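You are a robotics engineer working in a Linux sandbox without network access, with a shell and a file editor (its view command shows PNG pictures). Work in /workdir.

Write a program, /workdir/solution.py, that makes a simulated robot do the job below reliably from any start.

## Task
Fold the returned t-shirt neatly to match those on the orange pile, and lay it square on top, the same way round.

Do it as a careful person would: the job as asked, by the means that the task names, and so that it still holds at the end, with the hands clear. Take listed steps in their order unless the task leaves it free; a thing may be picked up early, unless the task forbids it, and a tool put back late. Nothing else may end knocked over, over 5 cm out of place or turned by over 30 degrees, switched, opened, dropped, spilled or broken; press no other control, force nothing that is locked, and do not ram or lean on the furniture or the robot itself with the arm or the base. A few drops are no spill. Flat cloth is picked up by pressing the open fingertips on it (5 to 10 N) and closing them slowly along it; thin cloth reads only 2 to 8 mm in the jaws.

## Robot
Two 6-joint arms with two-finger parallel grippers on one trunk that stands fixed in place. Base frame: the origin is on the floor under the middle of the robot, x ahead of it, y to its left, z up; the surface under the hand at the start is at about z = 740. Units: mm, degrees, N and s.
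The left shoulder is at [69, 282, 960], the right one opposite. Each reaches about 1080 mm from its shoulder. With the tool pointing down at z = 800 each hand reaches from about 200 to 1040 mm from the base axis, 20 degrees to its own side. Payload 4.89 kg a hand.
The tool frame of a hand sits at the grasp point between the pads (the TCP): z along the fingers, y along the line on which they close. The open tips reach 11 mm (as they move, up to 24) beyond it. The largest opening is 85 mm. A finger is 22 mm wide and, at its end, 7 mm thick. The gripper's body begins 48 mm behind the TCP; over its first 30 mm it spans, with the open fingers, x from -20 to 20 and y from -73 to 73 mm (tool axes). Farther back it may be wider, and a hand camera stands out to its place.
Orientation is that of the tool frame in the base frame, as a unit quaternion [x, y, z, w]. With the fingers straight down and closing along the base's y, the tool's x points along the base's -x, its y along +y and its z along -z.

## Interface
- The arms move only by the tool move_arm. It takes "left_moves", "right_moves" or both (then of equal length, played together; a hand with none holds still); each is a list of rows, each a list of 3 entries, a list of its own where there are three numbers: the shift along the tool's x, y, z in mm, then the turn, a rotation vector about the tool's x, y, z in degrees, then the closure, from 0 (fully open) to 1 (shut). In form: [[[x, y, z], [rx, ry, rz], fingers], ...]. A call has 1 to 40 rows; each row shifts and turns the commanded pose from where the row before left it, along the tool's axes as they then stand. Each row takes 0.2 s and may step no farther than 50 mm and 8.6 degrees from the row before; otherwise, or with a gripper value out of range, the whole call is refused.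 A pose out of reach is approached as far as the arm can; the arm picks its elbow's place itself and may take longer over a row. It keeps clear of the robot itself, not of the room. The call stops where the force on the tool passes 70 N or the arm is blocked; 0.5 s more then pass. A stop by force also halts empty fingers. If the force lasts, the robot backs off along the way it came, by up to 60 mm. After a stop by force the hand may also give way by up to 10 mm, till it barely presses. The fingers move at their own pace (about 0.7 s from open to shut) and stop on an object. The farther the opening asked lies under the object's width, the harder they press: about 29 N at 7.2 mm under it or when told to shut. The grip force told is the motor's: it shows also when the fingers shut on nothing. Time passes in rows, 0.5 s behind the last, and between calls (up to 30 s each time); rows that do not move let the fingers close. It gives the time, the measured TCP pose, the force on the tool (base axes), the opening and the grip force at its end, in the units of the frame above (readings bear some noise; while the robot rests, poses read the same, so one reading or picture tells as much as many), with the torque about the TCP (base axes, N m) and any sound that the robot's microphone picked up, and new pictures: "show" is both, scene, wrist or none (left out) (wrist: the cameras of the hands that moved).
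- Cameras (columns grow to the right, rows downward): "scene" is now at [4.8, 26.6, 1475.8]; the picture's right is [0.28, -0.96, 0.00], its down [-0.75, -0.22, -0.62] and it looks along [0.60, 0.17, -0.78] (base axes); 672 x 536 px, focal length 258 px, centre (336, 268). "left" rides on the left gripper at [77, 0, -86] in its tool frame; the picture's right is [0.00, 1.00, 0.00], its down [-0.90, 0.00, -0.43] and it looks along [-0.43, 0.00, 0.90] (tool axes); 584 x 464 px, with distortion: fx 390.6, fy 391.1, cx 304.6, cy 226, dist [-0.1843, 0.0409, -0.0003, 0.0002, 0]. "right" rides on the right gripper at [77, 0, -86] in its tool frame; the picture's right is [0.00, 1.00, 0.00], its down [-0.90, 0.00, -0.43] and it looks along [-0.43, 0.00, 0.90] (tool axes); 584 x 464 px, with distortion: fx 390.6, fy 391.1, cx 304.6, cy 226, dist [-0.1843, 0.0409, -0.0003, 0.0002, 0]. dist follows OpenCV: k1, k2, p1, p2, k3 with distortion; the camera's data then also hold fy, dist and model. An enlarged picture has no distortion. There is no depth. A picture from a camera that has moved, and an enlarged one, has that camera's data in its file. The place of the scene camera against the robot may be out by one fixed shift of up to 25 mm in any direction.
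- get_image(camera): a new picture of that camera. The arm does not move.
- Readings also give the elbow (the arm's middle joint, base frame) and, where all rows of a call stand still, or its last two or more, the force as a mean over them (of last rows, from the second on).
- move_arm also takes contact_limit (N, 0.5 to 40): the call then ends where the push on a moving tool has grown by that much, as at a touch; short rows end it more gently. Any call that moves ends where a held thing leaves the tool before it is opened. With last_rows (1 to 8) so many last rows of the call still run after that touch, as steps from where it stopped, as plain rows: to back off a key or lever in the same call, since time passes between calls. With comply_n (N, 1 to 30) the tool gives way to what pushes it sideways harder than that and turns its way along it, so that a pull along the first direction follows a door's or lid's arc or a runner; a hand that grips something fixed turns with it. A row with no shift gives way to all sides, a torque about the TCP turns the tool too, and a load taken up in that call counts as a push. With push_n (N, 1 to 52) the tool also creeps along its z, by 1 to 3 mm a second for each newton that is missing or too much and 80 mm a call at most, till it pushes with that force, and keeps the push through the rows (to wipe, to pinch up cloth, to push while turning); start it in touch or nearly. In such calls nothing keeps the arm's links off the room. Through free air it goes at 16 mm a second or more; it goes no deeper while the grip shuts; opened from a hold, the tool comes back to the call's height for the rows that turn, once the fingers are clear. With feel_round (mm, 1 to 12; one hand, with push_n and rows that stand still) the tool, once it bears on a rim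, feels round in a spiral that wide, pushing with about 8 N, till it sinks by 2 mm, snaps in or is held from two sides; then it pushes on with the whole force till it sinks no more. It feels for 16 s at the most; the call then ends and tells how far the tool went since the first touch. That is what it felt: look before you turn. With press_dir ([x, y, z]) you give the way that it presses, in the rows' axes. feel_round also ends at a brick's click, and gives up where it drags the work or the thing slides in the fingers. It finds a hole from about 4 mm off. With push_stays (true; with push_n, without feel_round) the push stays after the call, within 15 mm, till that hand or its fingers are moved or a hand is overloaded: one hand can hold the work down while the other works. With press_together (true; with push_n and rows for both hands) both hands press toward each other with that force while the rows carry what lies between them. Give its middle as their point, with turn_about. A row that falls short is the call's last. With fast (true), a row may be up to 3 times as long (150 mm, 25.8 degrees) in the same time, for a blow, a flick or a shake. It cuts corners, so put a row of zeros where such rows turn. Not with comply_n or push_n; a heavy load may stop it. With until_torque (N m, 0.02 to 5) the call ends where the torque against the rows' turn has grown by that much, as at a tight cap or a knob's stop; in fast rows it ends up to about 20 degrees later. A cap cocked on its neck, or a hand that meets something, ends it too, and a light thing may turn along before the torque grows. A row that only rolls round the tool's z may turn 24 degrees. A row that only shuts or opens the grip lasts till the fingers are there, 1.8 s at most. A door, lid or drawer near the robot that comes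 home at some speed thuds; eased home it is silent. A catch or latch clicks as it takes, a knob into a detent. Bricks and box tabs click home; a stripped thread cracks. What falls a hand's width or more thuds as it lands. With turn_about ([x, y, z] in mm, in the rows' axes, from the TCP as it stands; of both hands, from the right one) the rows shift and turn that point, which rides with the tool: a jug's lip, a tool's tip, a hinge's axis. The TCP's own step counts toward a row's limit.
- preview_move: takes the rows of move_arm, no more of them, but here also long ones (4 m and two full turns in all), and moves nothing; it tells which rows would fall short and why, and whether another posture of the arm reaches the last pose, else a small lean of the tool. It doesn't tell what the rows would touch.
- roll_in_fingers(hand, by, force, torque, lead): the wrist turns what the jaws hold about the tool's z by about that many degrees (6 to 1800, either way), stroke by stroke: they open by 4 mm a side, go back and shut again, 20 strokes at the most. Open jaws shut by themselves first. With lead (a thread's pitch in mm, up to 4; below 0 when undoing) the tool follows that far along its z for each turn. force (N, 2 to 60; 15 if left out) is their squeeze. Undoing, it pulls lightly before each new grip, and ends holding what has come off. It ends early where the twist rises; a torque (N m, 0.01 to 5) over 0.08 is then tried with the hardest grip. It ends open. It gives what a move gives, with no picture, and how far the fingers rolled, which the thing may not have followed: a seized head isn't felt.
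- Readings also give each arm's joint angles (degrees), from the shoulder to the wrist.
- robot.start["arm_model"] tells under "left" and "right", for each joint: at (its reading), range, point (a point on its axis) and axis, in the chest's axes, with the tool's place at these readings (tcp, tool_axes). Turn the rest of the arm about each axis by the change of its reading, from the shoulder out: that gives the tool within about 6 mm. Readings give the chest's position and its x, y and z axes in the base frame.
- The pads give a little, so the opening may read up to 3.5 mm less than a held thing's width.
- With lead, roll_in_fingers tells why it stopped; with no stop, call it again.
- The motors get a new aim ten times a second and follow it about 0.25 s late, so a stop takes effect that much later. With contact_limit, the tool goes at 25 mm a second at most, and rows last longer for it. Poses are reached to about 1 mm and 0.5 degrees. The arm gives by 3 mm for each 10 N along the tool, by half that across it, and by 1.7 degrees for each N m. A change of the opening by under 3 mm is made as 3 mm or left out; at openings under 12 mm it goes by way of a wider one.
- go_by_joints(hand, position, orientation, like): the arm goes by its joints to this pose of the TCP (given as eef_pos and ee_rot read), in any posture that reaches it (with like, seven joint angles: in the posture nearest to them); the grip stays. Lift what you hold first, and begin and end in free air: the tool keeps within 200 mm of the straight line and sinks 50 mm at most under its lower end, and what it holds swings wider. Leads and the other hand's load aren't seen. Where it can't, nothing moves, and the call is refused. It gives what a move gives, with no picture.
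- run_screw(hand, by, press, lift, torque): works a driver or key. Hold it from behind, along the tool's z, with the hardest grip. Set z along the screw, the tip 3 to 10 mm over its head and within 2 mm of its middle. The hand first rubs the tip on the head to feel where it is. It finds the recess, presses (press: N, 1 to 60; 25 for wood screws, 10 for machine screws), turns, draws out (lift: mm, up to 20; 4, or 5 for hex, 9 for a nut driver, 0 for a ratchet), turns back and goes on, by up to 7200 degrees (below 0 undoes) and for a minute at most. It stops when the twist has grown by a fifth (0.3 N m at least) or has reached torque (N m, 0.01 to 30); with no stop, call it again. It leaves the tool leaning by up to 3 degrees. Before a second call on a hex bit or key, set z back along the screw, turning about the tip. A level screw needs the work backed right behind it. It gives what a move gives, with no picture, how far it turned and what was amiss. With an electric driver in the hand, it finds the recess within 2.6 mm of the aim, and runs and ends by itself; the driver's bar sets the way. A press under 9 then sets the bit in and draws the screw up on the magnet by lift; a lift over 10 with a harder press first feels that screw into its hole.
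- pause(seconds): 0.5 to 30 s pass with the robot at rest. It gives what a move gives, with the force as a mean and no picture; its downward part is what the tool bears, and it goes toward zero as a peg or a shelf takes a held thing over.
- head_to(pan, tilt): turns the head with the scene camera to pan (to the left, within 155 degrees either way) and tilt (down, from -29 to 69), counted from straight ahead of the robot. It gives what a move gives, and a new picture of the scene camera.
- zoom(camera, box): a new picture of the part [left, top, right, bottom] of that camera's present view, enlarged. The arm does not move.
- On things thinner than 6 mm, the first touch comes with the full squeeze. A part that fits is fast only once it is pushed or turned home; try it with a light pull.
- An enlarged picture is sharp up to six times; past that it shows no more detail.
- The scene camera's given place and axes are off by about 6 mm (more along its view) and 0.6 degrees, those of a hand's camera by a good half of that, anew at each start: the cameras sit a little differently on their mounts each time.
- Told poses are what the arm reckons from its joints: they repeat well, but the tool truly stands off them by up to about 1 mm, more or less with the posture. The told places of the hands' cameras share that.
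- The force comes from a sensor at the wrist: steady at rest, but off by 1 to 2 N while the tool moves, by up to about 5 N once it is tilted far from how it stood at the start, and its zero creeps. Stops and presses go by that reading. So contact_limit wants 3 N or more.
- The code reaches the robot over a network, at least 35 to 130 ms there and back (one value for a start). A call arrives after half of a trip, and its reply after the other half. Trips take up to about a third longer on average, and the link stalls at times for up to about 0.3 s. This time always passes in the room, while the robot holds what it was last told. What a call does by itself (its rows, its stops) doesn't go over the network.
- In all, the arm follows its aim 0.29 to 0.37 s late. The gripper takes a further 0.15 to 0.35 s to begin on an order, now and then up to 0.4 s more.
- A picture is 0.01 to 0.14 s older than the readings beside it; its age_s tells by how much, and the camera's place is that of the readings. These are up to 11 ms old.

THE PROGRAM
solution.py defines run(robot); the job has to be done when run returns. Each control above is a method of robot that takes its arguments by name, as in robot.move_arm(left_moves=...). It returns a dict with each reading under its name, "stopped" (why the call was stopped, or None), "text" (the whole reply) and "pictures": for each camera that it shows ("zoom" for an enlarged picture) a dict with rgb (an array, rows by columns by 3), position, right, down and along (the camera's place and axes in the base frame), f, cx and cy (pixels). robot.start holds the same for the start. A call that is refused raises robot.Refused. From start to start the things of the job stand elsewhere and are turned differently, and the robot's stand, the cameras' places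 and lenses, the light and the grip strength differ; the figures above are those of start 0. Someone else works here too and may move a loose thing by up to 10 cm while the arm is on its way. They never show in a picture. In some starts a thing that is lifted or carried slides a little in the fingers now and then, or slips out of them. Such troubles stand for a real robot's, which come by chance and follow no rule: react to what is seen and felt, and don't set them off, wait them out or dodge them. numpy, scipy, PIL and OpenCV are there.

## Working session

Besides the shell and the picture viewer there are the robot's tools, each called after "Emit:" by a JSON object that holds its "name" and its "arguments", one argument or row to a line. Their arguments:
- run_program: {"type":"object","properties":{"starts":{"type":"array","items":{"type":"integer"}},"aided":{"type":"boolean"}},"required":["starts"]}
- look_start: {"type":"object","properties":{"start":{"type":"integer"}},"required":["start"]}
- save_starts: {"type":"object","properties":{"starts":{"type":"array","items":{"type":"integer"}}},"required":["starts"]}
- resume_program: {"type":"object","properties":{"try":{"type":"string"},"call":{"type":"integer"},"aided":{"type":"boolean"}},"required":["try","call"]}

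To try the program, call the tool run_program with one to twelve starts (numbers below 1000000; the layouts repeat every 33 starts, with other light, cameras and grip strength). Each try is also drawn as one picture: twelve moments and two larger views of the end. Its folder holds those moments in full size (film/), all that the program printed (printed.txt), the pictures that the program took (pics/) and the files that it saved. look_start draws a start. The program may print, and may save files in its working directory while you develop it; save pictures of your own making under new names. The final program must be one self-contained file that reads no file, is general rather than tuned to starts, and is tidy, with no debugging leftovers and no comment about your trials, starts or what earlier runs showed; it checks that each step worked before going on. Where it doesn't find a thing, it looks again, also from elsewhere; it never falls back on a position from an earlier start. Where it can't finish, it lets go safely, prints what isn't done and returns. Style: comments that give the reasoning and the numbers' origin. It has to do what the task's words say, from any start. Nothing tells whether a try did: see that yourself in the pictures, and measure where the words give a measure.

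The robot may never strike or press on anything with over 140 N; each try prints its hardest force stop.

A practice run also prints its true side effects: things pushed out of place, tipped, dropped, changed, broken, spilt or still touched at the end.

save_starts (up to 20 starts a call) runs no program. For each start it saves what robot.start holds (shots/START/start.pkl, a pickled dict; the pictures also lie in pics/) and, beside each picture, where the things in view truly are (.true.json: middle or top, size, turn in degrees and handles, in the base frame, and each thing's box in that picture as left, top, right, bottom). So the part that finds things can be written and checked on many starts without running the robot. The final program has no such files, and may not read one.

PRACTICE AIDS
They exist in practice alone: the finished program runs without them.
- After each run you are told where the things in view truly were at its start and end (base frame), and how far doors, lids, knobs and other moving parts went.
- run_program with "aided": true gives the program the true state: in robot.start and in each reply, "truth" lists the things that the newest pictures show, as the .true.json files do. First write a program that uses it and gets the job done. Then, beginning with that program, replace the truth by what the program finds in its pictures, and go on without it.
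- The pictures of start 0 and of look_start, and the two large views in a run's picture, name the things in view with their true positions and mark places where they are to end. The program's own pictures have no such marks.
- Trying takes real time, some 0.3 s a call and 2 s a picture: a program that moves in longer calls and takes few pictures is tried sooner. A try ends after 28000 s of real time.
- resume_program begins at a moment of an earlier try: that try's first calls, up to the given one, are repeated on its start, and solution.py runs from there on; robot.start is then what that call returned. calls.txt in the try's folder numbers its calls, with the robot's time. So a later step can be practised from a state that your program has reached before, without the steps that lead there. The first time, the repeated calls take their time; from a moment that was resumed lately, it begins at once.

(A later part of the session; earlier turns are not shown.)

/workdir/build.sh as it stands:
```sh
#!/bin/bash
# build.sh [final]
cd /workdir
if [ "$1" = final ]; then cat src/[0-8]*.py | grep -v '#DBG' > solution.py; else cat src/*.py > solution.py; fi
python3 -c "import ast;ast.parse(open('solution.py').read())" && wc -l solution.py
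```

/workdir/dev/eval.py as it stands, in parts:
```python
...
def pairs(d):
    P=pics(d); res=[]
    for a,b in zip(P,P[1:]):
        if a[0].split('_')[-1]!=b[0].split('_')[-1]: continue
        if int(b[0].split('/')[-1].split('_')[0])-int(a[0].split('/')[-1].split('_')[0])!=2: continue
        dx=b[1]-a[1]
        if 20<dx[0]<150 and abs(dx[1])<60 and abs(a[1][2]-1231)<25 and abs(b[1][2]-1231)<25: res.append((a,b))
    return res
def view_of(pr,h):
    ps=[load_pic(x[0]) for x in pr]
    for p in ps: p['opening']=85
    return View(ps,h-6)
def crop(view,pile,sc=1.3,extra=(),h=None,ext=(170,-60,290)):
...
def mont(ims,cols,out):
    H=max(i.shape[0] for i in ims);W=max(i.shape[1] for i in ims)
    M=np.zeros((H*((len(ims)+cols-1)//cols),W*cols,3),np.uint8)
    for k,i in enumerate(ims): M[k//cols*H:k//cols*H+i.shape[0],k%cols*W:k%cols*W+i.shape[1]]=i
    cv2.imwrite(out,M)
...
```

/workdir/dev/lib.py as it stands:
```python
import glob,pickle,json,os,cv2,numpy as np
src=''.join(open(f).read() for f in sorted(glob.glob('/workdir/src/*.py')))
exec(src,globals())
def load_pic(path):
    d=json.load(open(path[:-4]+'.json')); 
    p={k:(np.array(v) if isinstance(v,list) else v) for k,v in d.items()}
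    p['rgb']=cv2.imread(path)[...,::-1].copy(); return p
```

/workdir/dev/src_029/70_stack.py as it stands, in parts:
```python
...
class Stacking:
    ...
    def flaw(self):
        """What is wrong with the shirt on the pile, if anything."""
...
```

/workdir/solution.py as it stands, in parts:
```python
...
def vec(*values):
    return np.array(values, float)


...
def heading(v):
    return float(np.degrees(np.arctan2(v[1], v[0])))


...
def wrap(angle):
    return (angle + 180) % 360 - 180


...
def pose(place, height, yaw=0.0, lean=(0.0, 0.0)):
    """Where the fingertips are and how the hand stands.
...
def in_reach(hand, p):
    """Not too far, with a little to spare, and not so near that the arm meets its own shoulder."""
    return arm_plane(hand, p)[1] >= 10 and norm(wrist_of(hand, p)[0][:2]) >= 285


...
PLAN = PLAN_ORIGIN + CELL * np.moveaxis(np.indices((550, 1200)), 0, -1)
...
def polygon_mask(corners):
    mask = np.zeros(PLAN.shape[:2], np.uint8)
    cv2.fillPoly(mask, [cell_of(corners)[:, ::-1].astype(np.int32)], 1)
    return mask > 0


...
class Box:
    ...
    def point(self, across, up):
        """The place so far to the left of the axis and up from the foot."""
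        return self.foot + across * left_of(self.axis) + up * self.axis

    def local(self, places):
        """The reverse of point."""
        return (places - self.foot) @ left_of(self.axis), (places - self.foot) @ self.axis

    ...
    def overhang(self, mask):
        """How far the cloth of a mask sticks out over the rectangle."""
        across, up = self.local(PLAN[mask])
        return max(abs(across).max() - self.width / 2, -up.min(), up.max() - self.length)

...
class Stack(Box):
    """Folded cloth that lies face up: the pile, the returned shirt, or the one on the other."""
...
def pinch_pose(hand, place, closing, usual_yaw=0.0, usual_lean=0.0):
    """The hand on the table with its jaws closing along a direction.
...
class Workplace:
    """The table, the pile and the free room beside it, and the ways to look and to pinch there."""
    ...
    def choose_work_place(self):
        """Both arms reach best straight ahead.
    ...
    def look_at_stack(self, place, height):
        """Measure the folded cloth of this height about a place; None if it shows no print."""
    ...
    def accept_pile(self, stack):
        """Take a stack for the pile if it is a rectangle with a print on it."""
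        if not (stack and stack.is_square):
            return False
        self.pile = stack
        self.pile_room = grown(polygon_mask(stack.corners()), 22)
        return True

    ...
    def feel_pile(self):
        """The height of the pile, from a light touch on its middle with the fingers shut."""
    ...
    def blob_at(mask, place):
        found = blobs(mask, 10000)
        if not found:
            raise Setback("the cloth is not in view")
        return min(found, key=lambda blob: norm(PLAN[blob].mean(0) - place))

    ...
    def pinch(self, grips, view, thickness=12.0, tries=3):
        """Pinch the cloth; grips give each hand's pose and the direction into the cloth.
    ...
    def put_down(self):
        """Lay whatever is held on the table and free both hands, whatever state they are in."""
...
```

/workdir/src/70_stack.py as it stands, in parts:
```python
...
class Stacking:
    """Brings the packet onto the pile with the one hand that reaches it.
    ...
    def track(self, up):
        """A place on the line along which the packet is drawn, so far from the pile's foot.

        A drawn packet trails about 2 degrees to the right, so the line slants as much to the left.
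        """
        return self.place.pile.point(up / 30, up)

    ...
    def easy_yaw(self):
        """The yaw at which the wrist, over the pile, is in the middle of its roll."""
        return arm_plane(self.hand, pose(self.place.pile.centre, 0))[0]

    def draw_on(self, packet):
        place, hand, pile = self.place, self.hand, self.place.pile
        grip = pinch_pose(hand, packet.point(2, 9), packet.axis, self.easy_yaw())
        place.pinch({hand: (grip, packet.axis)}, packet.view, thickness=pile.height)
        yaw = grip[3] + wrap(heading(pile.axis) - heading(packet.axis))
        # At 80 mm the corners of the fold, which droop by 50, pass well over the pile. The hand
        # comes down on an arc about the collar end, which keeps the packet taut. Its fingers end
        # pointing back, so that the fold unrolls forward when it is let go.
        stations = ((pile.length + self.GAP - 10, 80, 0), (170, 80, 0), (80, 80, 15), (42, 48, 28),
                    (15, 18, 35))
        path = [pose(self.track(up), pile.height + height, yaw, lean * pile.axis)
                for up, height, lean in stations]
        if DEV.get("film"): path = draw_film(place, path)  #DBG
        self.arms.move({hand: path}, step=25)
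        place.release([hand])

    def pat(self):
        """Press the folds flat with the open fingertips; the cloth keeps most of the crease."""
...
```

```bash
cd /workdir; cp -r src dev/src_046; cat src/90_dev.py src/95_opt.py; cat src/80_run.py | grep -n DBG; cat dev/logs.sh
```

```text
# ---- dev only
import time as _time, pickle as _pickle
DEV = {"n": 0, "t0": _time.time()}
def dev_begin(robot):
    DEV["t0"] = _time.time()
    for k in OPTIONS:
        v = dev_option(k, None)
        if k.isupper(): globals()[k] = v
        elif "." in k: setattr(globals()[k.split(".")[0]], k.split(".")[1], v)
        else: DEV[k] = v
def _truth(place):
    T = place.arms.reading.get("truth") or DEV.get("truth") or []
    return T
def log_call(arms, frames, stop):
    r = arms.reading
    line = "t=%.1f real=%.0f " % (r["time"], _time.time() - DEV["t0"])
    for h in frames:
        line += "%s %s miss %.1f F%s open %.1f gf %.0f | " % (h[0], np.round(arms.pose[h]).astype(int).tolist(), norm(arms.measured(h)[0] - arms.aim[h][0]), r[h + "_wrist_force"], r[h + "_opening"], r[h + "_grasp_force"])
    extra = [l for l in r["text"].splitlines() if "reach" in l or "short" in l or "sound" in l.lower()]
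    with open("calls_log.txt", "a") as f: f.write(line + str(stop or "") + " ".join(extra) + "\n")
    if stop and "as much as was asked" not in stop: log("STOP t=%.1f" % r["time"], stop)
    if any("reach" in l or "short" in l for l in extra): log("SHORT t=%.1f" % r["time"], extra)
def _draw(view, name, marks=(), polys=(), box=(330, 1130, -450, 450)):
    im = np.clip(view.rgb[..., ::-1], 0, 255).astype(np.uint8).copy()
    for poly, c in polys: cv2.polylines(im, [cell_of(poly)[:, ::-1].astype(np.int32)], True, c, 1)
    for m in marks: cv2.circle(im, tuple(int(v) for v in cell_of(m)[::-1]), 3, (0, 255, 0), 1)
    a, b = cell_of([box[0], box[2]]), cell_of([box[1], box[3]])
    im = im[max(a[0], 0):b[0], max(a[1], 0):b[1]][::-1, ::-1].copy()
    DEV["n"] += 1
    cv2.imwrite("v%02d_%s.jpg" % (DEV["n"], name), im, [cv2.IMWRITE_JPEG_QUALITY, 92])
def _box(place): return (place.centre[0] - 350, place.centre[0] + 350, place.middle - 380, place.middle + 380)
def _shirt_truth(place):
    try:
        T = place.robot.get_image(camera="scene").get("truth") if place.robot.start.get("truth") is not None else None
    except Exception: T = None
    for t in T or []:
        if t["name"].startswith("returned"): return t
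def log_view(place, view, name, marks, polys=()):
    _draw(view, name, marks, polys, _box(place))
    with open("v%02d_%s.pkl" % (DEV["n"], name), "wb") as f: _pickle.dump(dict(pictures=view.pictures, marks=marks, centre=place.centre), f)
    log("view v%02d_%s t=%.0f call=%s" % (DEV["n"], name, place.arms.reading["time"], ""))
def log_state(place, name):
    t = _shirt_truth(place)
    if t: log(name, "t=%.0f" % place.arms.reading["time"], [[int(v) for v in p] for p in t["own_corners"]], [int(v) for v in t["neck"]], t["lies_open"], t["top_z"])
def log_survey(place, pictures, table):
    log("table near %.0f far %.0f ends %.0f %.0f, %d pictures" % (place.near, place.far, place.ends["left"], place.ends["right"], len(pictures)))
    _draw(View(pictures, 0), "survey", polys=[([(place.near, place.ends["left"]), (place.far, place.ends["left"]), (place.far, place.ends["right"]), (place.near, place.ends["right"])], (0, 255, 0))], box=(150, 1250, -1200, 1200))
def log_pile(place, view):
    b = place.pile
    T = [(t["centre"], t["yaw"] + 90) for t in (place.robot.get_image(camera=place.carrier).get("truth") or []) if t["name"].startswith("folded")] if place.robot.start.get("truth") is not None else ""
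    log("pile", np.round(b.centre), "dir %.1f size %.0f x %.0f h %.1f" % (heading(b.axis), b.length, b.width, b.height), "fill %.2f print %.0f" % (b.fill, b.print_area), np.round(b.local(b.print_at)), T)
    _draw(view, "pile", polys=[(b.corners(), (0, 255, 0))], box=(b.centre[0] - 200, b.centre[0] + 200, b.centre[1] - 200, b.centre[1] + 200))
def log_moved(place, gone, come, around):
    with open("calls_log.txt", "a") as f: f.write("moved? gone %.0f come %.0f of %.0f\n" % (gone, come, around))
def log(*a):
    with open("log.txt", "a") as f: print(*a, file=f)

import os as _os, json as _json
def _start():
    m = re.search(r"start(\d+)", _os.getcwd()); return int(m[1]) if m else -1
def dev_option(name, default):
    v = OPTIONS.get(name, default)
    if isinstance(v, dict): v = v.get(_start(), v.get("else", default))
    log("option", name, v)
    return v
def dev_save(place):
    with open("place.pkl", "wb") as f: _pickle.dump({k: ({a: b for a, b in v.__dict__.items() if a not in ("view", "neck")} if isinstance(v, Box) else v) for k, v in place.__dict__.items() if k not in ("robot", "arms")}, f)
def dev_resume(place):
    if place.robot.start["time"] < 1: return False
    import glob as _glob
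    d = _pickle.load(open(_glob.glob("/workdir/runs/%s_start%d/place.pkl" % (OPTIONS["from"], _start()))[0], "rb"))
    place.__dict__.update(d); place.pile = Stack.__new__(Stack); place.pile.__dict__.update(d["pile"])
    dev_save(place)
    try: resumed(place)
    except Setback as s: log("SETBACK", s); print("SETBACK", s)
    return True
def log_packet(place, b, name):
    if not b: log(name, "NONE"); return
    log(name, "L %.0f W %.0f h %.0f fill %.2f overhang %.0f dir %.1f" % (b.length, b.width, b.height, b.fill, b.overhang(b.cloth), heading(b.axis)), "centre", b.centre.round(), "print", b.print_area, np.round(b.local(b.print_at)), "ratio %.2f neck %.0f misfit %.1f slope %.2f" % (b.print_area / place.pile.print_area, b.neck.across, b.neck.misfit, b.neck.slope), "flaw", b.flaw(place.pile, 19))
    c = b.centre
    _draw(b.view, name, polys=[((place.pile if name == "stack" else b).corners(), (0, 255, 0))], box=(c[0] - 200, c[0] + 200, c[1] - 200, c[1] + 200))
    with open("v%02d_%s.pkl" % (DEV["n"], name), "wb") as f: _pickle.dump(dict(pictures=b.view.pictures, h=b.height, pile={k: v for k, v in place.pile.__dict__.items() if k not in ("view", "neck")}), f)
    log("view v%02d_%s t=%.0f" % (DEV["n"], name, place.arms.reading["time"]))
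    log_state(place, name)
def log_stack(place, b):
    pile = place.pile
    log_packet(place, b, "stack")
    if b: log("on pile: up %.0f turn %.1f" % (b.height - pile.height, wrap(heading(b.axis) - heading(pile.axis))), "foot", np.round(pile.local(b.foot)), "overhang %.0f neck %.0f" % (pile.overhang(b.cloth), pile.local(b.neck.middle)[0]), "print", np.round(np.subtract(pile.local(b.print_at), pile.local(pile.print_at))))
    t = _shirt_truth(place)
    if t: log("truth corners", np.round(np.transpose(pile.local(np.array(t["corners"])[:, :2]))).tolist(), "neck", np.round(pile.local(np.array(t["neck"][:2]))), "top", t["top_z"] - 782)
def side_view(place):
    hand, pile = place.carrier, place.pile
    place.arms.move({hand: pose(pile.centre + (-60, -170 * SIDE[hand]), 150, 90 * SIDE[hand], (12, 38 * SIDE[hand]))})
    p = place.picture(hand); DEV["n"] += 1
    cv2.imwrite("v%02d_side.jpg" % DEV["n"], p["rgb"][::-1, ::-1, ::-1])
def peek(place, name, at, size=330):
    r = place.robot
    p = r.head_to(pan=heading(at), tilt=float(np.degrees(np.arctan2(700, norm(at) - 30))))["pictures"]["scene"]
    d = vec(at[0], at[1], TABLE_Z + 50) - p["position"]; z = d @ p["along"]
    u, v = p["cx"] + p["f"] * (d @ p["right"]) / z, p["cy"] + p["f"] * (d @ p["down"]) / z
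    w = p["f"] * size / z / 2
    im = r.zoom(camera="scene", box=[int(u - w * 1.2), int(v - w), int(u + w * 1.2), int(v + w)])["pictures"]["zoom"]["rgb"]
    DEV["n"] += 1; cv2.imwrite("v%02d_%s.jpg" % (DEV["n"], name), im[..., ::-1])
def touch_height(place, spot, yaw):
    h = place.carrier
    place.arms.move({h: leaned_into_reach(h, pose(spot, 100, yaw))}, opening=0.0)
    place.arms.move({h: leaned_into_reach(h, pose(spot, 10, yaw))}, step=5, contact_limit=3)
    z = place.arms.pose[h][2]; log("touch", z, place.arms.reading[h + "_wrist_force"])
    place.arms.move({h: place.arms.at_height(h, 120)})
    return z
def peek2(place, name, at, size=330):
    h = OTHER[place.carrier]; s = SIDE[h]
    spot = vec(np.clip(at[0], 500, 800), s * max(s * place.pile.centre[1] + 480, -230))
    place.arms.move({h: pose(spot, 280, -90 * s, (0, -28 * s))}, opening=85.0)
    p = place.picture(h)
    d = vec(at[0], at[1], TABLE_Z + 60) - p["position"]; z = d @ p["along"]
    u, v = p["cx"] + p["f"] * (d @ p["right"]) / z, p["cy"] + p["f"] * (d @ p["down"]) / z
    w = p["f"] * size / z / 2
    box = [int(np.clip(x, 0, m)) for x, m in zip([u - w * 1.2, v - w, u + w * 1.2, v + w], (583, 463, 583, 463))]
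    im = place.robot.zoom(camera=h, box=box)["pictures"]["zoom"]["rgb"][::-1, ::-1]
    DEV["n"] += 1; cv2.imwrite("v%02d_%s.jpg" % (DEV["n"], name), im[..., ::-1])
def relief(place, name, at, base, axis):
    h = place.carrier; pics = []
    for shift in (-70, 70):
        p = place.look_down(h, at + (shift, 0))
        d = vec(at[0], at[1], TABLE_Z + base + 20) - p["position"]; z = d @ p["along"]
        u, v = p["cx"] + p["f"] * (d @ p["right"]) / z, p["cy"] + p["f"] * (d @ p["down"]) / z
        w = p["f"] * 150 / z
        box = [int(np.clip(x, 0, m)) for x, m in zip([u - w * 1.1, v - w, u + w * 1.1, v + w], (583, 463, 583, 463))]
        pics.append(dict(place.robot.zoom(camera=h, box=box)["pictures"]["zoom"]))
    DEV["n"] += 1
    with open("r%02d_%s.pkl" % (DEV["n"], name), "wb") as f: _pickle.dump(dict(pictures=pics, at=at, base=base, axis=axis), f)
def film(place, paths):
    for i in (2, 4, 6, 8):
        place.arms.move({h: p[i - 2:i] for h, p in paths.items()}, step=36)
        peek(place, "f%d" % i, place.centre + (20, 0), 400)
    return {h: p[8:] for h, p in paths.items()}
def strip_state(place):
    view = place.look(place.centre, height=10); cloth = place.shirt_in(view)
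    f = Folding.__new__(Folding); f.place, f.arms, f.view, f.cloth, f.body = place, place.arms, view, cloth, Body(cloth, vec(1, 0))
    f.length, f.width = place.pile.length + MARGIN - 5, place.pile.width + MARGIN - 5
    return f
def draw_film(place, path):
    pile = place.pile
    for i, p in enumerate(path[:-1]):
        place.arms.move({place.carrier: p}, step=25)
        peek(place, "d%d" % i, pile.point(0, pile.length), 480)
        t = _shirt_truth(place)
        if t: log("draw", i, "hem", np.round(np.transpose(pile.local(np.array(t["own_corners"])[:2, :2]))).tolist(), "neck", np.round(pile.local(np.array(t["neck"][:2]))), "centre", np.round(pile.local(np.array(t["centre"][:2]))))
    return path[-1:]
def retake(place):
    s = Spreading(place); place.put_down()
    try:
        view, cloth = place.find_shirt(place.centre)
        log("retake: on pile", cloth is None)
        hand = s.take_from_pile(view); peek(place, "retaken", place.pile.centre, 700)
        s.trail(hand)
    except Setback as e: log("RETAKE SETBACK", e)
OPTIONS = {"from": "044", "ATTEMPTS": 3}
def resumed(place):
    pass
16:            log("SETBACK", setback)  #DBG
25:    dev_save(place)  #DBG
37:            if DEV.get("retake"): retake(place)  #DBG
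42:            import traceback; log("SETBACK", traceback.format_exc())  #DBG
45:        log("SETBACK", reason)  #DBG
52:    dev_begin(robot)  #DBG
54:    if dev_resume(place): return  #DBG
#!/bin/bash
cd /workdir
for d in $(ls -d runs/$1_start* | awk -F start '{print $2, $0}' | sort -n | cut -d' ' -f2); do echo "== $d $(tail -1 $d/calls_log.txt | cut -c1-18)"; 
awk '/^packet L/{if(!p)print;p=1;next} /^the second/{p=0;print;next} /^(stack L|on pile|truth|draw|retake|RETAKE|STOP|SHORT|SETBACK|MISSED)/{print} /^off/{o=$0} /^view.*stack/{if(o)print o;o=""}' $d/log.txt | sed 's/\.0\b//g; s/ centre \[[^]]*\] print [0-9]* \[[^]]*\]//; s/flaw None//' | cut -c1-150; done
```

```bash
cd /workdir; python3 - <<'E'
f='src/70_stack.py'; s=open(f).read()
old=s[s.index("        grip = pinch_pose(hand, packet.point(2, 9)"):s.index("        place.pinch({hand: (grip, packet.axis)}")]
new='''        grip = pinch_pose(hand, packet.point(2, 9), packet.axis, self.easy_yaw())
        # Leaning sideways, the jaws would take the fold off its middle and then twist it. So where
        # reach is short they rather lean along the packet, which bears the farther tip anyway.
        along = (pose(grip, 0, grip[3], angle * packet.axis) for angle in range(21))
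        grip = next((p for p in along if in_reach(hand, p)), grip)
'''
s=s.replace(old,new)
s=s.replace("yaw, lean * pile.axis)\n","yaw, grip[4:] + lean * pile.axis)\n")
s=s.replace("trails about 2 degrees to the right, so the line slants as much to the left.","trails some 2.5 degrees to the right, so the line slants as much to the left.").replace("up / 30","up / 23")
open(f,'w').write(s)
E
diff dev/src_046/70_stack.py src/70_stack.py
cat > dev/harness.py <<'E'

def run(robot):
    place = Workplace(robot)
    place.near, place.far, place.ends, place.front, place.carrier = 514., 1210., {"left": 358., "right": -840.}, 514., "right"
    place.middle = 0.0; place.centre = vec(760, 0)
    place.over_table = polygon_mask([(454, 418), (1270, 418), (1270, -900), (454, -900)])
    place.accept_pile(place.look_at_stack(vec(835, -584), 42))
    h = place.feel_pile(); print("height", h)
    place.accept_pile(place.look_at_stack(place.pile.centre, h)); place.choose_work_place()
    pile = place.pile; st = Stacking(place, 19)
    packet = place.look_at_stack(pile.point(12, 375), 27)
    print("packet", packet.length, packet.width, pile.local(packet.centre), wrap(heading(packet.axis) - heading(pile.axis)), packet.neck.across, packet.flaw(pile, 19))
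    def report():
        s = place.look_at_stack(pile.centre, pile.height + 27)
        a, u = pile.local(PLAN[s.cloth])
        print('stack %.0fx%.0f fill %.2f' % (s.length, s.width, s.fill), 'out L %.0f R %.0f foot %.0f head %.0f' % (a.max() - pile.width / 2, -a.min() - pile.width / 2, -u.min(), u.max() - pile.length), 'neck', np.round(pile.local(s.neck.middle)), 'turn %.1f' % wrap(heading(s.axis) - heading(pile.axis)), s.flaw(pile, 19))
    st.draw_on(packet); report()
    st.pat(); report()
    place.put_down()
E
./build.sh final; cat dev/harness.py >> solution.py; awk 'length>100' solution.py | head -3 | cut -c1-60
```

```text
57c57
<         A drawn packet trails about 2 degrees to the right, so the line slants as much to the left.
---
>         A drawn packet trails some 2.5 degrees to the right, so the line slants as much to the left.
59c59
<         return self.place.pile.point(up / 30, up)
---
>         return self.place.pile.point(up / 23, up)
87a88,91
>         # Leaning sideways, the jaws would take the fold off its middle and then twist it. So where
>         # reach is short they rather lean along the packet, which bears the farther tip anyway.
>         along = (pose(grip, 0, grip[3], angle * packet.axis) for angle in range(21))
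>         grip = next((p for p in along if in_reach(hand, p)), grip)
95c99
<         path = [pose(self.track(up), pile.height + height, yaw, lean * pile.axis)
---
>         path = [pose(self.track(up), pile.height + height, yaw, grip[4:] + lean * pile.axis)
1352 solution.py
    place.near, place.far, place.ends, place.front, place.ca
    print("packet", packet.length, packet.width, pile.local(
        print('stack %.0fx%.0f fill %.2f' % (s.length, s.wid
```

Emit:
{"name": "resume_program", "arguments": {
  "try": "046_start100",
  "call": 175
}}

```text
start 100: the program ran to its end; ended at 458 s after 42 calls; force stops 0; side effects: none; picture: runs/047_start100/film.png
truly, at the start (base frame, mm): returned t-shirt middle [812.0, 62.0, 762.0], its own corners (two of the hem, then the upper outer ends) [[766.0, 68.0, 741.0], [810.0, 46.0, 762.0], [712.0, 100.0, 743.0], [804.0, -18.0, 741.0]], the middle of its top edge [883.0, 167.0, 744.0], 24% lying open
truly, at the end (base frame, mm): returned t-shirt middle [841.0, -589.0, 792.0], its own corners (two of the hem, then the upper outer ends) [[906.0, -543.0, 791.0], [919.0, -603.0, 791.0], [870.0, -546.0, 794.0], [888.0, -561.0, 788.0]], the middle of its top edge [953.0, -577.0, 783.0], 28% lying open; folded orange t-shirt middle [840.0, -588.0, 771.0], turned -78.0 degrees; folded orange t-shirt middle [850.0, -576.0, 750.0], turned -81.0 degrees
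height 42.10000000000004
packet 214.34845716561495 177.23445668366284 (np.float64(17.229319185292127), np.float64(367.19598913482014)) 0.6778292829321799 -2 None
stack 215x172 fill 0.95 out L 0 R 7 foot -2 head 7 neck [-12. 219.] turn 0.1 None
stack 213x175 fill 0.96 out L 1 R 10 foot -4 head 7 neck [-12. 220.] turn -0.4 None
```

```bash
cd /workdir; ./build.sh final; cp solution.py dev/final_b.py; awk 'length>100' solution.py | wc -l; python3 - <<'E'
import sys; sys.path.insert(0,'dev')
from eval import *
d='runs/047_start100'; prs=pairs(d); c=vec(840,-588)
v=view_of(prs[0],42); pile=Stack(v,Workplace.blob_at(v.cloth,c),42)
mont([crop(view_of(p,h),pile,h=h-6,sc=1.3) for p,h in ((prs[0],42),(prs[-2],69),(prs[-1],69))],3,'out/a.png')
E
```

```text
1352 solution.py
0
```

View /workdir/out/a.png

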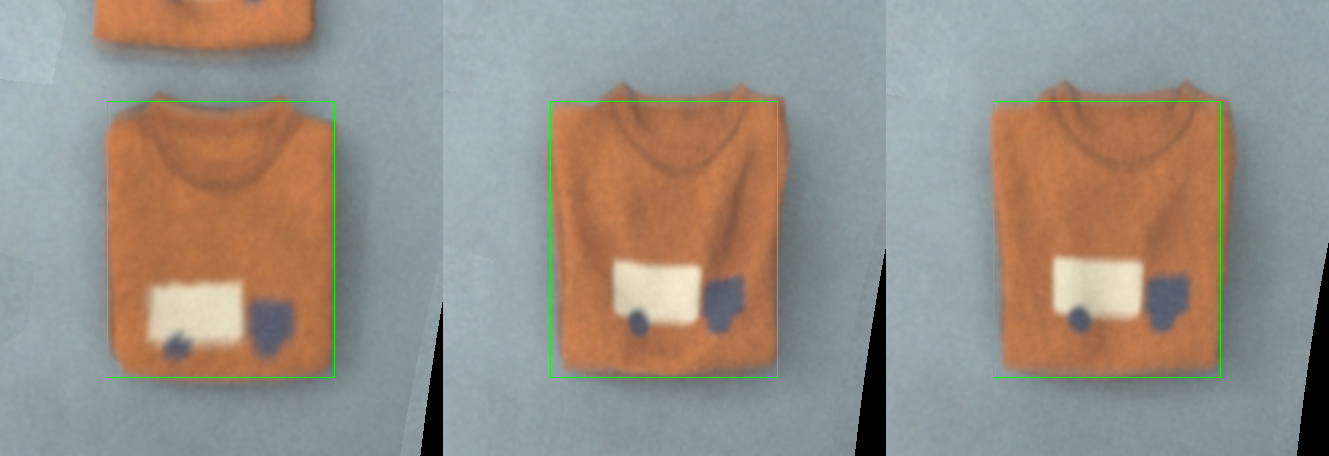

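Emit:
{"name": "run_program", "arguments": {
  "starts": [113,114,115,116,118,121,124,129,131,132,133,166],
  "aided": false
}}

```text
start 113: the program ran to its end; ended at 927 s after 428 calls; force stops 0; side effects: none; picture: runs/048_start113/film.png
truly, at the start (base frame, mm): returned t-shirt middle [710.0, -102.0, 762.0], its own corners (two of the hem, then the upper outer ends) [[679.0, -67.0, 741.0], [698.0, -112.0, 762.0], [660.0, -8.0, 743.0], [651.0, -157.0, 741.0]], the middle of its top edge [833.0, -70.0, 744.0], 24% lying open
truly, at the end (base frame, mm): returned t-shirt middle [754.0, -700.0, 792.0], its own corners (two of the hem, then the upper outer ends) [[802.0, -654.0, 790.0], [835.0, -691.0, 788.0], [763.0, -659.0, 799.0], [751.0, -636.0, 792.0]], the middle of its top edge [862.0, -639.0, 777.0], 29% lying open; folded orange t-shirt middle [758.0, -699.0, 771.0], turned -57.0 degrees; folded orange t-shirt middle [765.0, -693.0, 750.0], turned -60.0 degrees
Setback: the shirt is not square on the pile.
The shirt is folded and lies square on the pile.

start 114: the program ran to its end; ended at 389 s after 176 calls; force stops 0; side effects: none; picture: runs/048_start114/film.png
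truly, at the start (base frame, mm): returned t-shirt middle [829.0, -218.0, 762.0], its own corners (two of the hem, then the upper outer ends) [[875.0, -218.0, 741.0], [829.0, -202.0, 762.0], [932.0, -244.0, 743.0], [827.0, -137.0, 741.0]], the middle of its top edge [769.0, -329.0, 744.0], 24% lying open
truly, at the end (base frame, mm): returned t-shirt middle [863.0, 468.0, 792.0], its own corners (two of the hem, then the upper outer ends) [[793.0, 441.0, 790.0], [800.0, 502.0, 790.0], [813.0, 426.0, 801.0], [820.0, 444.0, 793.0]], the middle of its top edge [747.0, 477.0, 783.0], 30% lying open
The shirt is folded and lies square on the pile.

start 115: the program ran to its end; ended at 425 s after 202 calls; force stops 0; side effects: none; picture: runs/048_start115/film.png
truly, at the start (base frame, mm): returned t-shirt middle [500.0, 118.0, 762.0], its own corners (two of the hem, then the upper outer ends) [[457.0, 137.0, 741.0], [493.0, 103.0, 762.0], [415.0, 183.0, 743.0], [469.0, 43.0, 741.0]], the middle of its top edge [598.0, 198.0, 744.0], 24% lying open; folded orange t-shirt middle [555.0, -369.0, 771.0], turned -118.0 degrees; folded orange t-shirt middle [564.0, -365.0, 750.0], turned -120.0 degrees
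truly, at the end (base frame, mm): returned t-shirt middle [554.0, -364.0, 792.0], its own corners (two of the hem, then the upper outer ends) [[634.0, -373.0, 791.0], [599.0, -424.0, 790.0], [611.0, -351.0, 797.0], [595.0, -359.0, 789.0]], the middle of its top edge [647.0, -430.0, 783.0], 29% lying open; folded orange t-shirt middle [555.0, -369.0, 771.0], turned -118.0 degrees; folded orange t-shirt middle [564.0, -365.0, 750.0], turned -120.0 degrees
The shirt is folded and lies square on the pile.

start 116: the program ran to its end; ended at 441 s after 202 calls; force stops 0; side effects: none; picture: runs/048_start116/film.png
truly, at the start (base frame, mm): returned t-shirt middle [548.0, -36.0, 762.0], its own corners (two of the hem, then the upper outer ends) [[504.0, -22.0, 741.0], [543.0, -51.0, 762.0], [455.0, 18.0, 743.0], [527.0, -114.0, 741.0]], the middle of its top edge [635.0, 56.0, 744.0], 24% lying open
truly, at the end (base frame, mm): returned t-shirt middle [554.0, -689.0, 792.0], its own corners (two of the hem, then the upper outer ends) [[611.0, -633.0, 791.0], [631.0, -691.0, 790.0], [577.0, -645.0, 799.0], [570.0, -683.0, 791.0]], the middle of its top edge [653.0, -628.0, 783.0], 29% lying open; folded orange t-shirt middle [558.0, -690.0, 771.0], turned -60.0 degrees; folded orange t-shirt middle [564.0, -686.0, 750.0], turned -62.0 degrees
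The shirt is folded and lies square on the pile.

start 118: the program ran to its end; ended at 448 s after 206 calls; force stops 0; side effects: none; picture: runs/048_start118/film.png
truly, at the start (base frame, mm): returned t-shirt middle [573.0, -41.0, 762.0], its own corners (two of the hem, then the upper outer ends) [[527.0, -38.0, 741.0], [572.0, -57.0, 762.0], [470.0, -11.0, 743.0], [571.0, -122.0, 741.0]], the middle of its top edge [636.0, 69.0, 744.0], 24% lying open; folded orange t-shirt middle [504.0, -644.0, 771.0], turned -121.0 degrees; folded orange t-shirt middle [512.0, -641.0, 750.0], turned -124.0 degrees
truly, at the end (base frame, mm): returned t-shirt middle [498.0, -645.0, 792.0], its own corners (two of the hem, then the upper outer ends) [[578.0, -634.0, 791.0], [530.0, -701.0, 790.0], [513.0, -725.0, 793.0], [526.0, -617.0, 789.0]], the middle of its top edge [601.0, -712.0, 779.0], 30% lying open; folded orange t-shirt middle [504.0, -644.0, 771.0], turned -121.0 degrees; folded orange t-shirt middle [512.0, -641.0, 750.0], turned -124.0 degrees
The shirt is folded and lies square on the pile.

start 121: the program ran to its end; ended at 2314 s after 1086 calls; force stops 0; side effects: none; picture: runs/048_start121/film.png
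truly, at the start (base frame, mm): returned t-shirt middle [724.0, -138.0, 762.0], its own corners (two of the hem, then the upper outer ends) [[681.0, -122.0, 741.0], [719.0, -153.0, 762.0], [634.0, -80.0, 743.0], [700.0, -215.0, 741.0]], the middle of its top edge [816.0, -50.0, 744.0], 24% lying open; folded orange t-shirt middle [670.0, -655.0, 771.0], turned -98.0 degrees; folded orange t-shirt middle [680.0, -658.0, 750.0], turned -101.0 degrees
truly, at the end (base frame, mm): returned t-shirt middle [666.0, -655.0, 792.0], its own corners (two of the hem, then the upper outer ends) [[748.0, -648.0, 795.0], [744.0, -705.0, 791.0], [711.0, -621.0, 795.0], [699.0, -669.0, 786.0]], the middle of its top edge [765.0, -692.0, 784.0], 29% lying open; folded orange t-shirt middle [670.0, -655.0, 771.0], turned -98.0 degrees; folded orange t-shirt middle [680.0, -658.0, 750.0], turned -101.0 degrees
Setback: the shirt is not square on the pile.
Setback: the shirt is not square on the pile.
Setback: the hem corners did not come free.
Setback: the right hand lost the cloth.
The shirt is folded and lies square on the pile.

start 124: the program ran to its end; ended at 636 s after 295 calls; force stops 0; side effects: none; picture: runs/048_start124/film.png
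truly, at the start (base frame, mm): returned t-shirt middle [625.0, -7.0, 762.0], its own corners (two of the hem, then the upper outer ends) [[590.0, 23.0, 741.0], [614.0, -19.0, 762.0], [562.0, 80.0, 743.0], [574.0, -70.0, 741.0]], the middle of its top edge [742.0, 41.0, 744.0], 24% lying open
truly, at the end (base frame, mm): returned t-shirt middle [617.0, -639.0, 792.0], its own corners (two of the hem, then the upper outer ends) [[693.0, -581.0, 791.0], [698.0, -637.0, 793.0], [653.0, -704.0, 796.0], [650.0, -649.0, 787.0]], the middle of its top edge [722.0, -603.0, 783.0], 27% lying open; folded orange t-shirt middle [616.0, -643.0, 771.0], turned -77.0 degrees; folded orange t-shirt middle [629.0, -630.0, 750.0], turned -80.0 degrees
Setback: the open shirt does not lie true.
Setback: the open shirt does not lie true.
The shirt is folded and lies square on the pile.

start 129: the program ran to its end; ended at 537 s after 242 calls; force stops 0; side effects: none; picture: runs/048_start129/film.png
truly, at the start (base frame, mm): returned t-shirt middle [710.0, 68.0, 762.0], its own corners (two of the hem, then the upper outer ends) [[675.0, 99.0, 741.0], [699.0, 56.0, 762.0], [649.0, 156.0, 743.0], [658.0, 6.0, 741.0]], the middle of its top edge [828.0, 115.0, 744.0], 24% lying open
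truly, at the end (base frame, mm): returned t-shirt middle [649.0, -482.0, 792.0], its own corners (two of the hem, then the upper outer ends) [[716.0, -437.0, 790.0], [718.0, -517.0, 790.0], [694.0, -444.0, 806.0], [669.0, -440.0, 790.0]], the middle of its top edge [768.0, -479.0, 772.0], 30% lying open; folded orange t-shirt middle [647.0, -480.0, 771.0], turned -84.0 degrees; folded orange t-shirt middle [659.0, -471.0, 750.0], turned -87.0 degrees
The shirt is folded and lies square on the pile.

start 131: the program ran to its end; ended at 795 s after 390 calls; force stops 0; side effects: none; picture: runs/048_start131/film.png
truly, at the start (base frame, mm): returned t-shirt middle [755.0, 49.0, 762.0], its own corners (two of the hem, then the upper outer ends) [[718.0, 77.0, 741.0], [745.0, 36.0, 762.0], [687.0, 132.0, 743.0], [708.0, -17.0, 741.0]], the middle of its top edge [869.0, 104.0, 744.0], 24% lying open
truly, at the end (base frame, mm): returned t-shirt middle [808.0, -534.0, 792.0], its own corners (two of the hem, then the upper outer ends) [[870.0, -494.0, 790.0], [875.0, -553.0, 791.0], [843.0, -474.0, 796.0], [843.0, -517.0, 787.0]], the middle of its top edge [926.0, -512.0, 780.0], 29% lying open; folded orange t-shirt middle [807.0, -532.0, 771.0], turned -76.0 degrees; folded orange t-shirt middle [817.0, -519.0, 750.0], turned -78.0 degrees
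Setback: the shirt is not square on the pile.
The shirt is folded and lies square on the pile.

start 132: the program ran to its end; ended at 602 s after 280 calls; force stops 0; side effects: none; picture: runs/048_start132/film.png
truly, at the start (base frame, mm): returned t-shirt middle [566.0, 115.0, 762.0], its own corners (two of the hem, then the upper outer ends) [[526.0, 138.0, 741.0], [559.0, 101.0, 762.0], [488.0, 187.0, 743.0], [530.0, 43.0, 741.0]], the middle of its top edge [672.0, 186.0, 744.0], 24% lying open; folded orange t-shirt middle [703.0, -441.0, 771.0], turned -58.0 degrees; folded orange t-shirt middle [708.0, -436.0, 750.0], turned -61.0 degrees
truly, at the end (base frame, mm): returned t-shirt middle [704.0, -432.0, 792.0], its own corners (two of the hem, then the upper outer ends) [[757.0, -359.0, 792.0], [789.0, -422.0, 791.0], [723.0, -384.0, 794.0], [754.0, -408.0, 786.0]], the middle of its top edge [797.0, -382.0, 780.0], 28% lying open; folded orange t-shirt middle [701.0, -443.0, 771.0], turned -58.0 degrees; folded orange t-shirt middle [708.0, -437.0, 750.0], turned -61.0 degrees
The shirt is folded and lies square on the pile.

start 133: the program ran to its end; ended at 435 s after 202 calls; force stops 0; side effects: none; picture: runs/048_start133/film.png
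truly, at the start (base frame, mm): returned t-shirt middle [812.0, 62.0, 762.0], its own corners (two of the hem, then the upper outer ends) [[766.0, 68.0, 741.0], [810.0, 46.0, 762.0], [712.0, 100.0, 743.0], [804.0, -18.0, 741.0]], the middle of its top edge [883.0, 167.0, 744.0], 24% lying open; folded orange t-shirt middle [840.0, -588.0, 771.0], turned -78.0 degrees; folded orange t-shirt middle [850.0, -576.0, 750.0], turned -81.0 degrees
truly, at the end (base frame, mm): returned t-shirt middle [832.0, -591.0, 793.0], its own corners (two of the hem, then the upper outer ends) [[910.0, -555.0, 792.0], [904.0, -606.0, 789.0], [874.0, -665.0, 795.0], [831.0, -583.0, 787.0]], the middle of its top edge [940.0, -555.0, 783.0], 28% lying open; folded orange t-shirt middle [839.0, -588.0, 771.0], turned -78.0 degrees; folded orange t-shirt middle [850.0, -576.0, 750.0], turned -81.0 degrees
The shirt is folded and lies square on the pile.

start 166: the program ran to its end; ended at 431 s after 202 calls; force stops 0; side effects: none; picture: runs/048_start166/film.png
truly, at the start (base frame, mm): returned t-shirt middle [812.0, 62.0, 762.0], its own corners (two of the hem, then the upper outer ends) [[766.0, 68.0, 741.0], [810.0, 46.0, 762.0], [712.0, 100.0, 743.0], [804.0, -18.0, 741.0]], the middle of its top edge [883.0, 167.0, 744.0], 24% lying open
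truly, at the end (base frame, mm): returned t-shirt middle [835.0, -587.0, 793.0], its own corners (two of the hem, then the upper outer ends) [[913.0, -545.0, 790.0], [904.0, -607.0, 791.0], [873.0, -531.0, 794.0], [854.0, -565.0, 786.0]], the middle of its top edge [946.0, -559.0, 783.0], 27% lying open; folded orange t-shirt middle [840.0, -588.0, 771.0], turned -78.0 degrees; folded orange t-shirt middle [850.0, -576.0, 750.0], turned -81.0 degrees
The shirt is folded and lies square on the pile.
```

```bash
cd /workdir; python3 dev/eval.py 048 113 114 115 116 118 121 124 129 131 132 133 166
```

```text
113 pile 216x177 stack 227x178 fill 0.95 out L -2 R 8 foot 2 head 12 neck [ -9. 228.] pile neck [  4. 216.] print [-2. 22.] 0.89 turn -2.0
114 pile 215x176 stack 225x182 fill 0.96 out L 3 R 9 foot 6 head 4 neck [ -6. 220.] pile neck [  2. 215.] print [-8. 18.] 0.84 turn -0.9
115 pile 219x179 stack 227x186 fill 0.95 out L 13 R 8 foot 4 head 9 neck [-13. 225.] pile neck [  2. 218.] print [ 1. 18.] 0.81 turn 1.0
116 pile 213x175 stack 216x182 fill 0.96 out L 12 R 4 foot -2 head 9 neck [  4. 222.] pile neck [  5. 213.] print [ 5. 20.] 0.90 turn 1.7
118 pile 219x179 stack 231x186 fill 0.96 out L 7 R 11 foot 3 head 14 neck [-10. 231.] pile neck [  2. 219.] print [-7. 29.] 0.91 turn -0.8
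121 pile 219x179 stack 217x193 fill 0.95 out L 11 R 20 foot 1 head 3 neck [-23. 217.] pile neck [  2. 219.] print [-10.   7.] 0.90 turn -1.4
124 pile 215x176 stack 217x175 fill 0.95 out L 9 R -2 foot 2 head 5 neck [ 13. 218.] pile neck [  5. 215.] print [ 1. 12.] 0.87 turn 2.8
129 pile 222x181 stack 232x186 fill 0.96 out L -1 R 15 foot -2 head 16 neck [-11. 236.] pile neck [  4. 222.] print [-8. 28.] 0.88 turn -2.7
131 pile 217x178 stack 227x183 fill 0.95 out L 1 R 10 foot -1 head 16 neck [ -6. 230.] pile neck [  5. 216.] print [-12.  26.] 0.87 turn 0.0
132 pile 212x175 stack 214x180 fill 0.96 out L 23 R -2 foot -1 head 9 neck [  0. 219.] pile neck [  6. 212.] print [-0. 18.] 0.84 turn 4.3
133 pile 209x173 stack 211x174 fill 0.96 out L 6 R -1 foot 3 head 5 neck [ 15. 210.] pile neck [  5. 209.] print [ 3. 14.] 0.93 turn 1.8
166 pile 214x176 stack 218x172 fill 0.96 out L 2 R -0 foot -1 head 10 neck [  8. 221.] pile neck [  4. 214.] print [ 2. 19.] 0.92 turn 0.4
```

View /workdir/out/a.png

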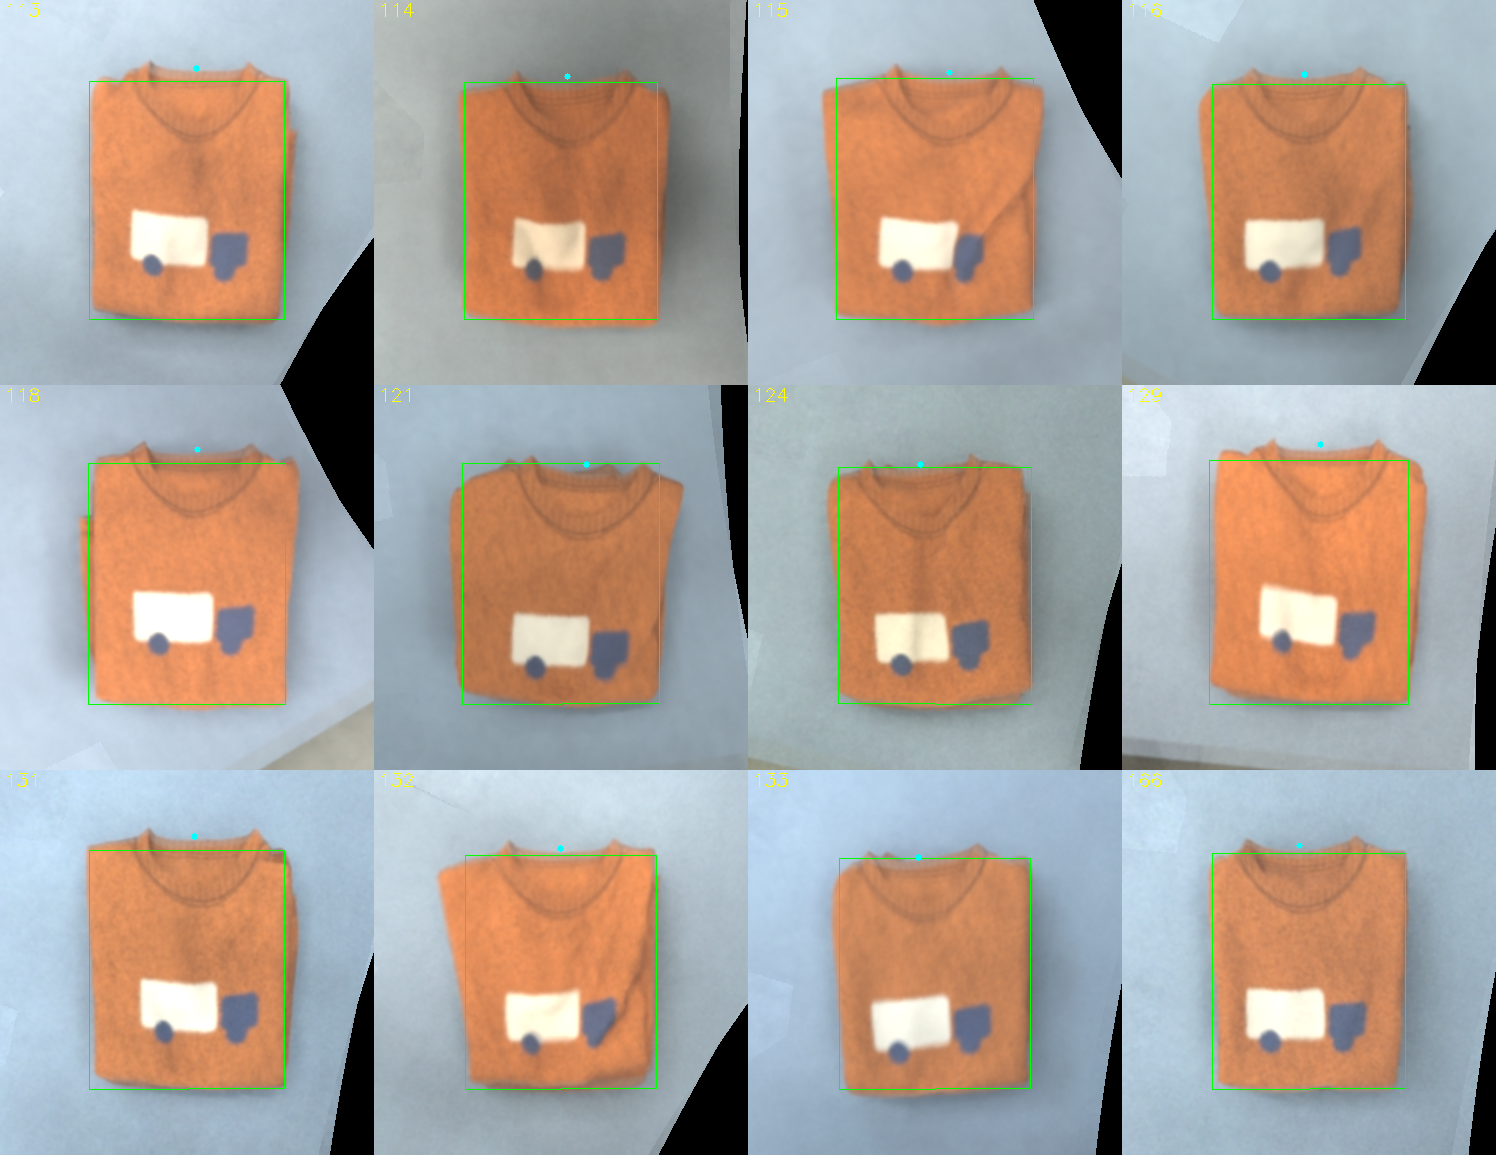

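View /workdir/runs/048_start121/film.png

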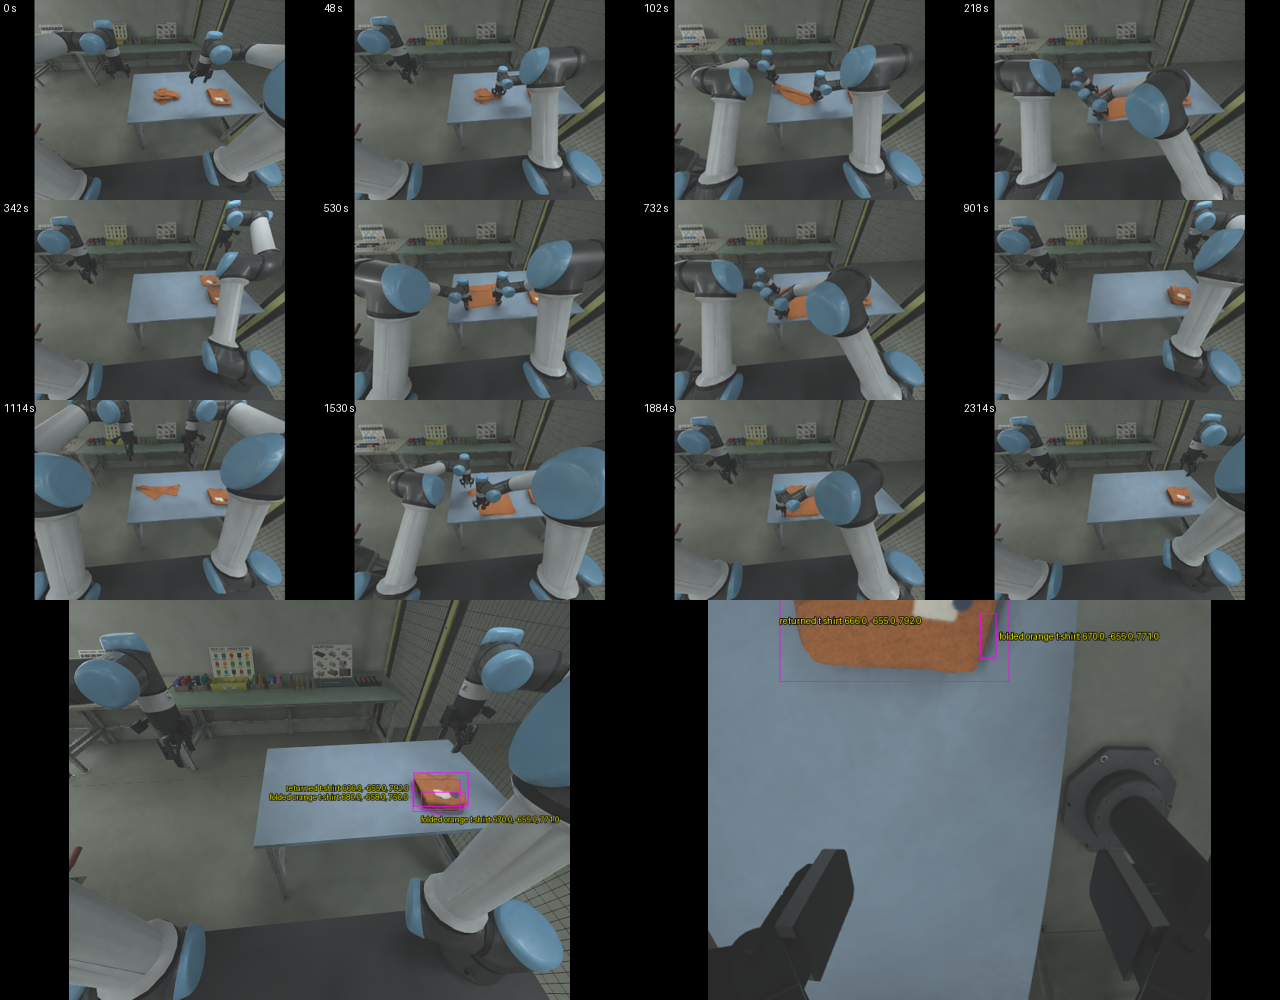

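```bash
cd /workdir; python3 - <<'E'
import sys; sys.path.insert(0,'dev')
from eval import *
for s in (113,114,115,116,118,121,124,129,131,132,133,166):
    prs=pairs(f'runs/048_start{s}'); c=(prs[-1][0][1][:2]+prs[-1][1][1][:2])/2
    v=view_of(prs[-1],69); st=Stack(v,Workplace.blob_at(v.cloth,c),69)
    print(s,'size %.0fx%.0f'%(st.length,st.width),'sticks out of own rectangle %.0f'%st.overhang(st.cloth),'collar off own middle %.0f'%st.neck.across)
E
cmp solution.py runs/048_start166/solution.py && echo "same as run"; grep -nE "DBG|DEV|open\(|pickle|truth|/workdir" solution.py; grep -n "print(" solution.py; awk 'length>100' solution.py | wc -l
```

```text
113 size 227x178 sticks out of own rectangle 3 collar off own middle -2
114 size 225x182 sticks out of own rectangle 5 collar off own middle -1
115 size 227x186 sticks out of own rectangle 7 collar off own middle -17
116 size 216x182 sticks out of own rectangle 4 collar off own middle -1
118 size 231x186 sticks out of own rectangle 5 collar off own middle -7
121 size 217x193 sticks out of own rectangle 12 collar off own middle -22
124 size 217x175 sticks out of own rectangle 2 collar off own middle 4
129 size 232x186 sticks out of own rectangle 4 collar off own middle 2
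131 size 227x183 sticks out of own rectangle 4 collar off own middle -2
132 size 214x180 sticks out of own rectangle 9 collar off own middle -13
133 size 211x174 sticks out of own rectangle 3 collar off own middle 10
166 size 218x172 sticks out of own rectangle 3 collar off own middle 7
same as run
442:def shows_print(view, cloth):
715:        return Stack(view, cloth, height) if shows_print(view, cloth) else None
1014:        if shows_print(view, cloth):
1021:        if shows_print(view, cloth):
1050:                print(f"Trying again: {miss}.")
1311:            print(f"Looking again: {setback}.")
1313:            print("Looking again: the table could not be measured.")
1336:        print(f"Setback: {reason}.")
1346:        print("The shirt is folded and lies square on the pile.")
1348:        print(f"Not done: the shirt is not neatly folded on the pile, because {reason}.")
0
```

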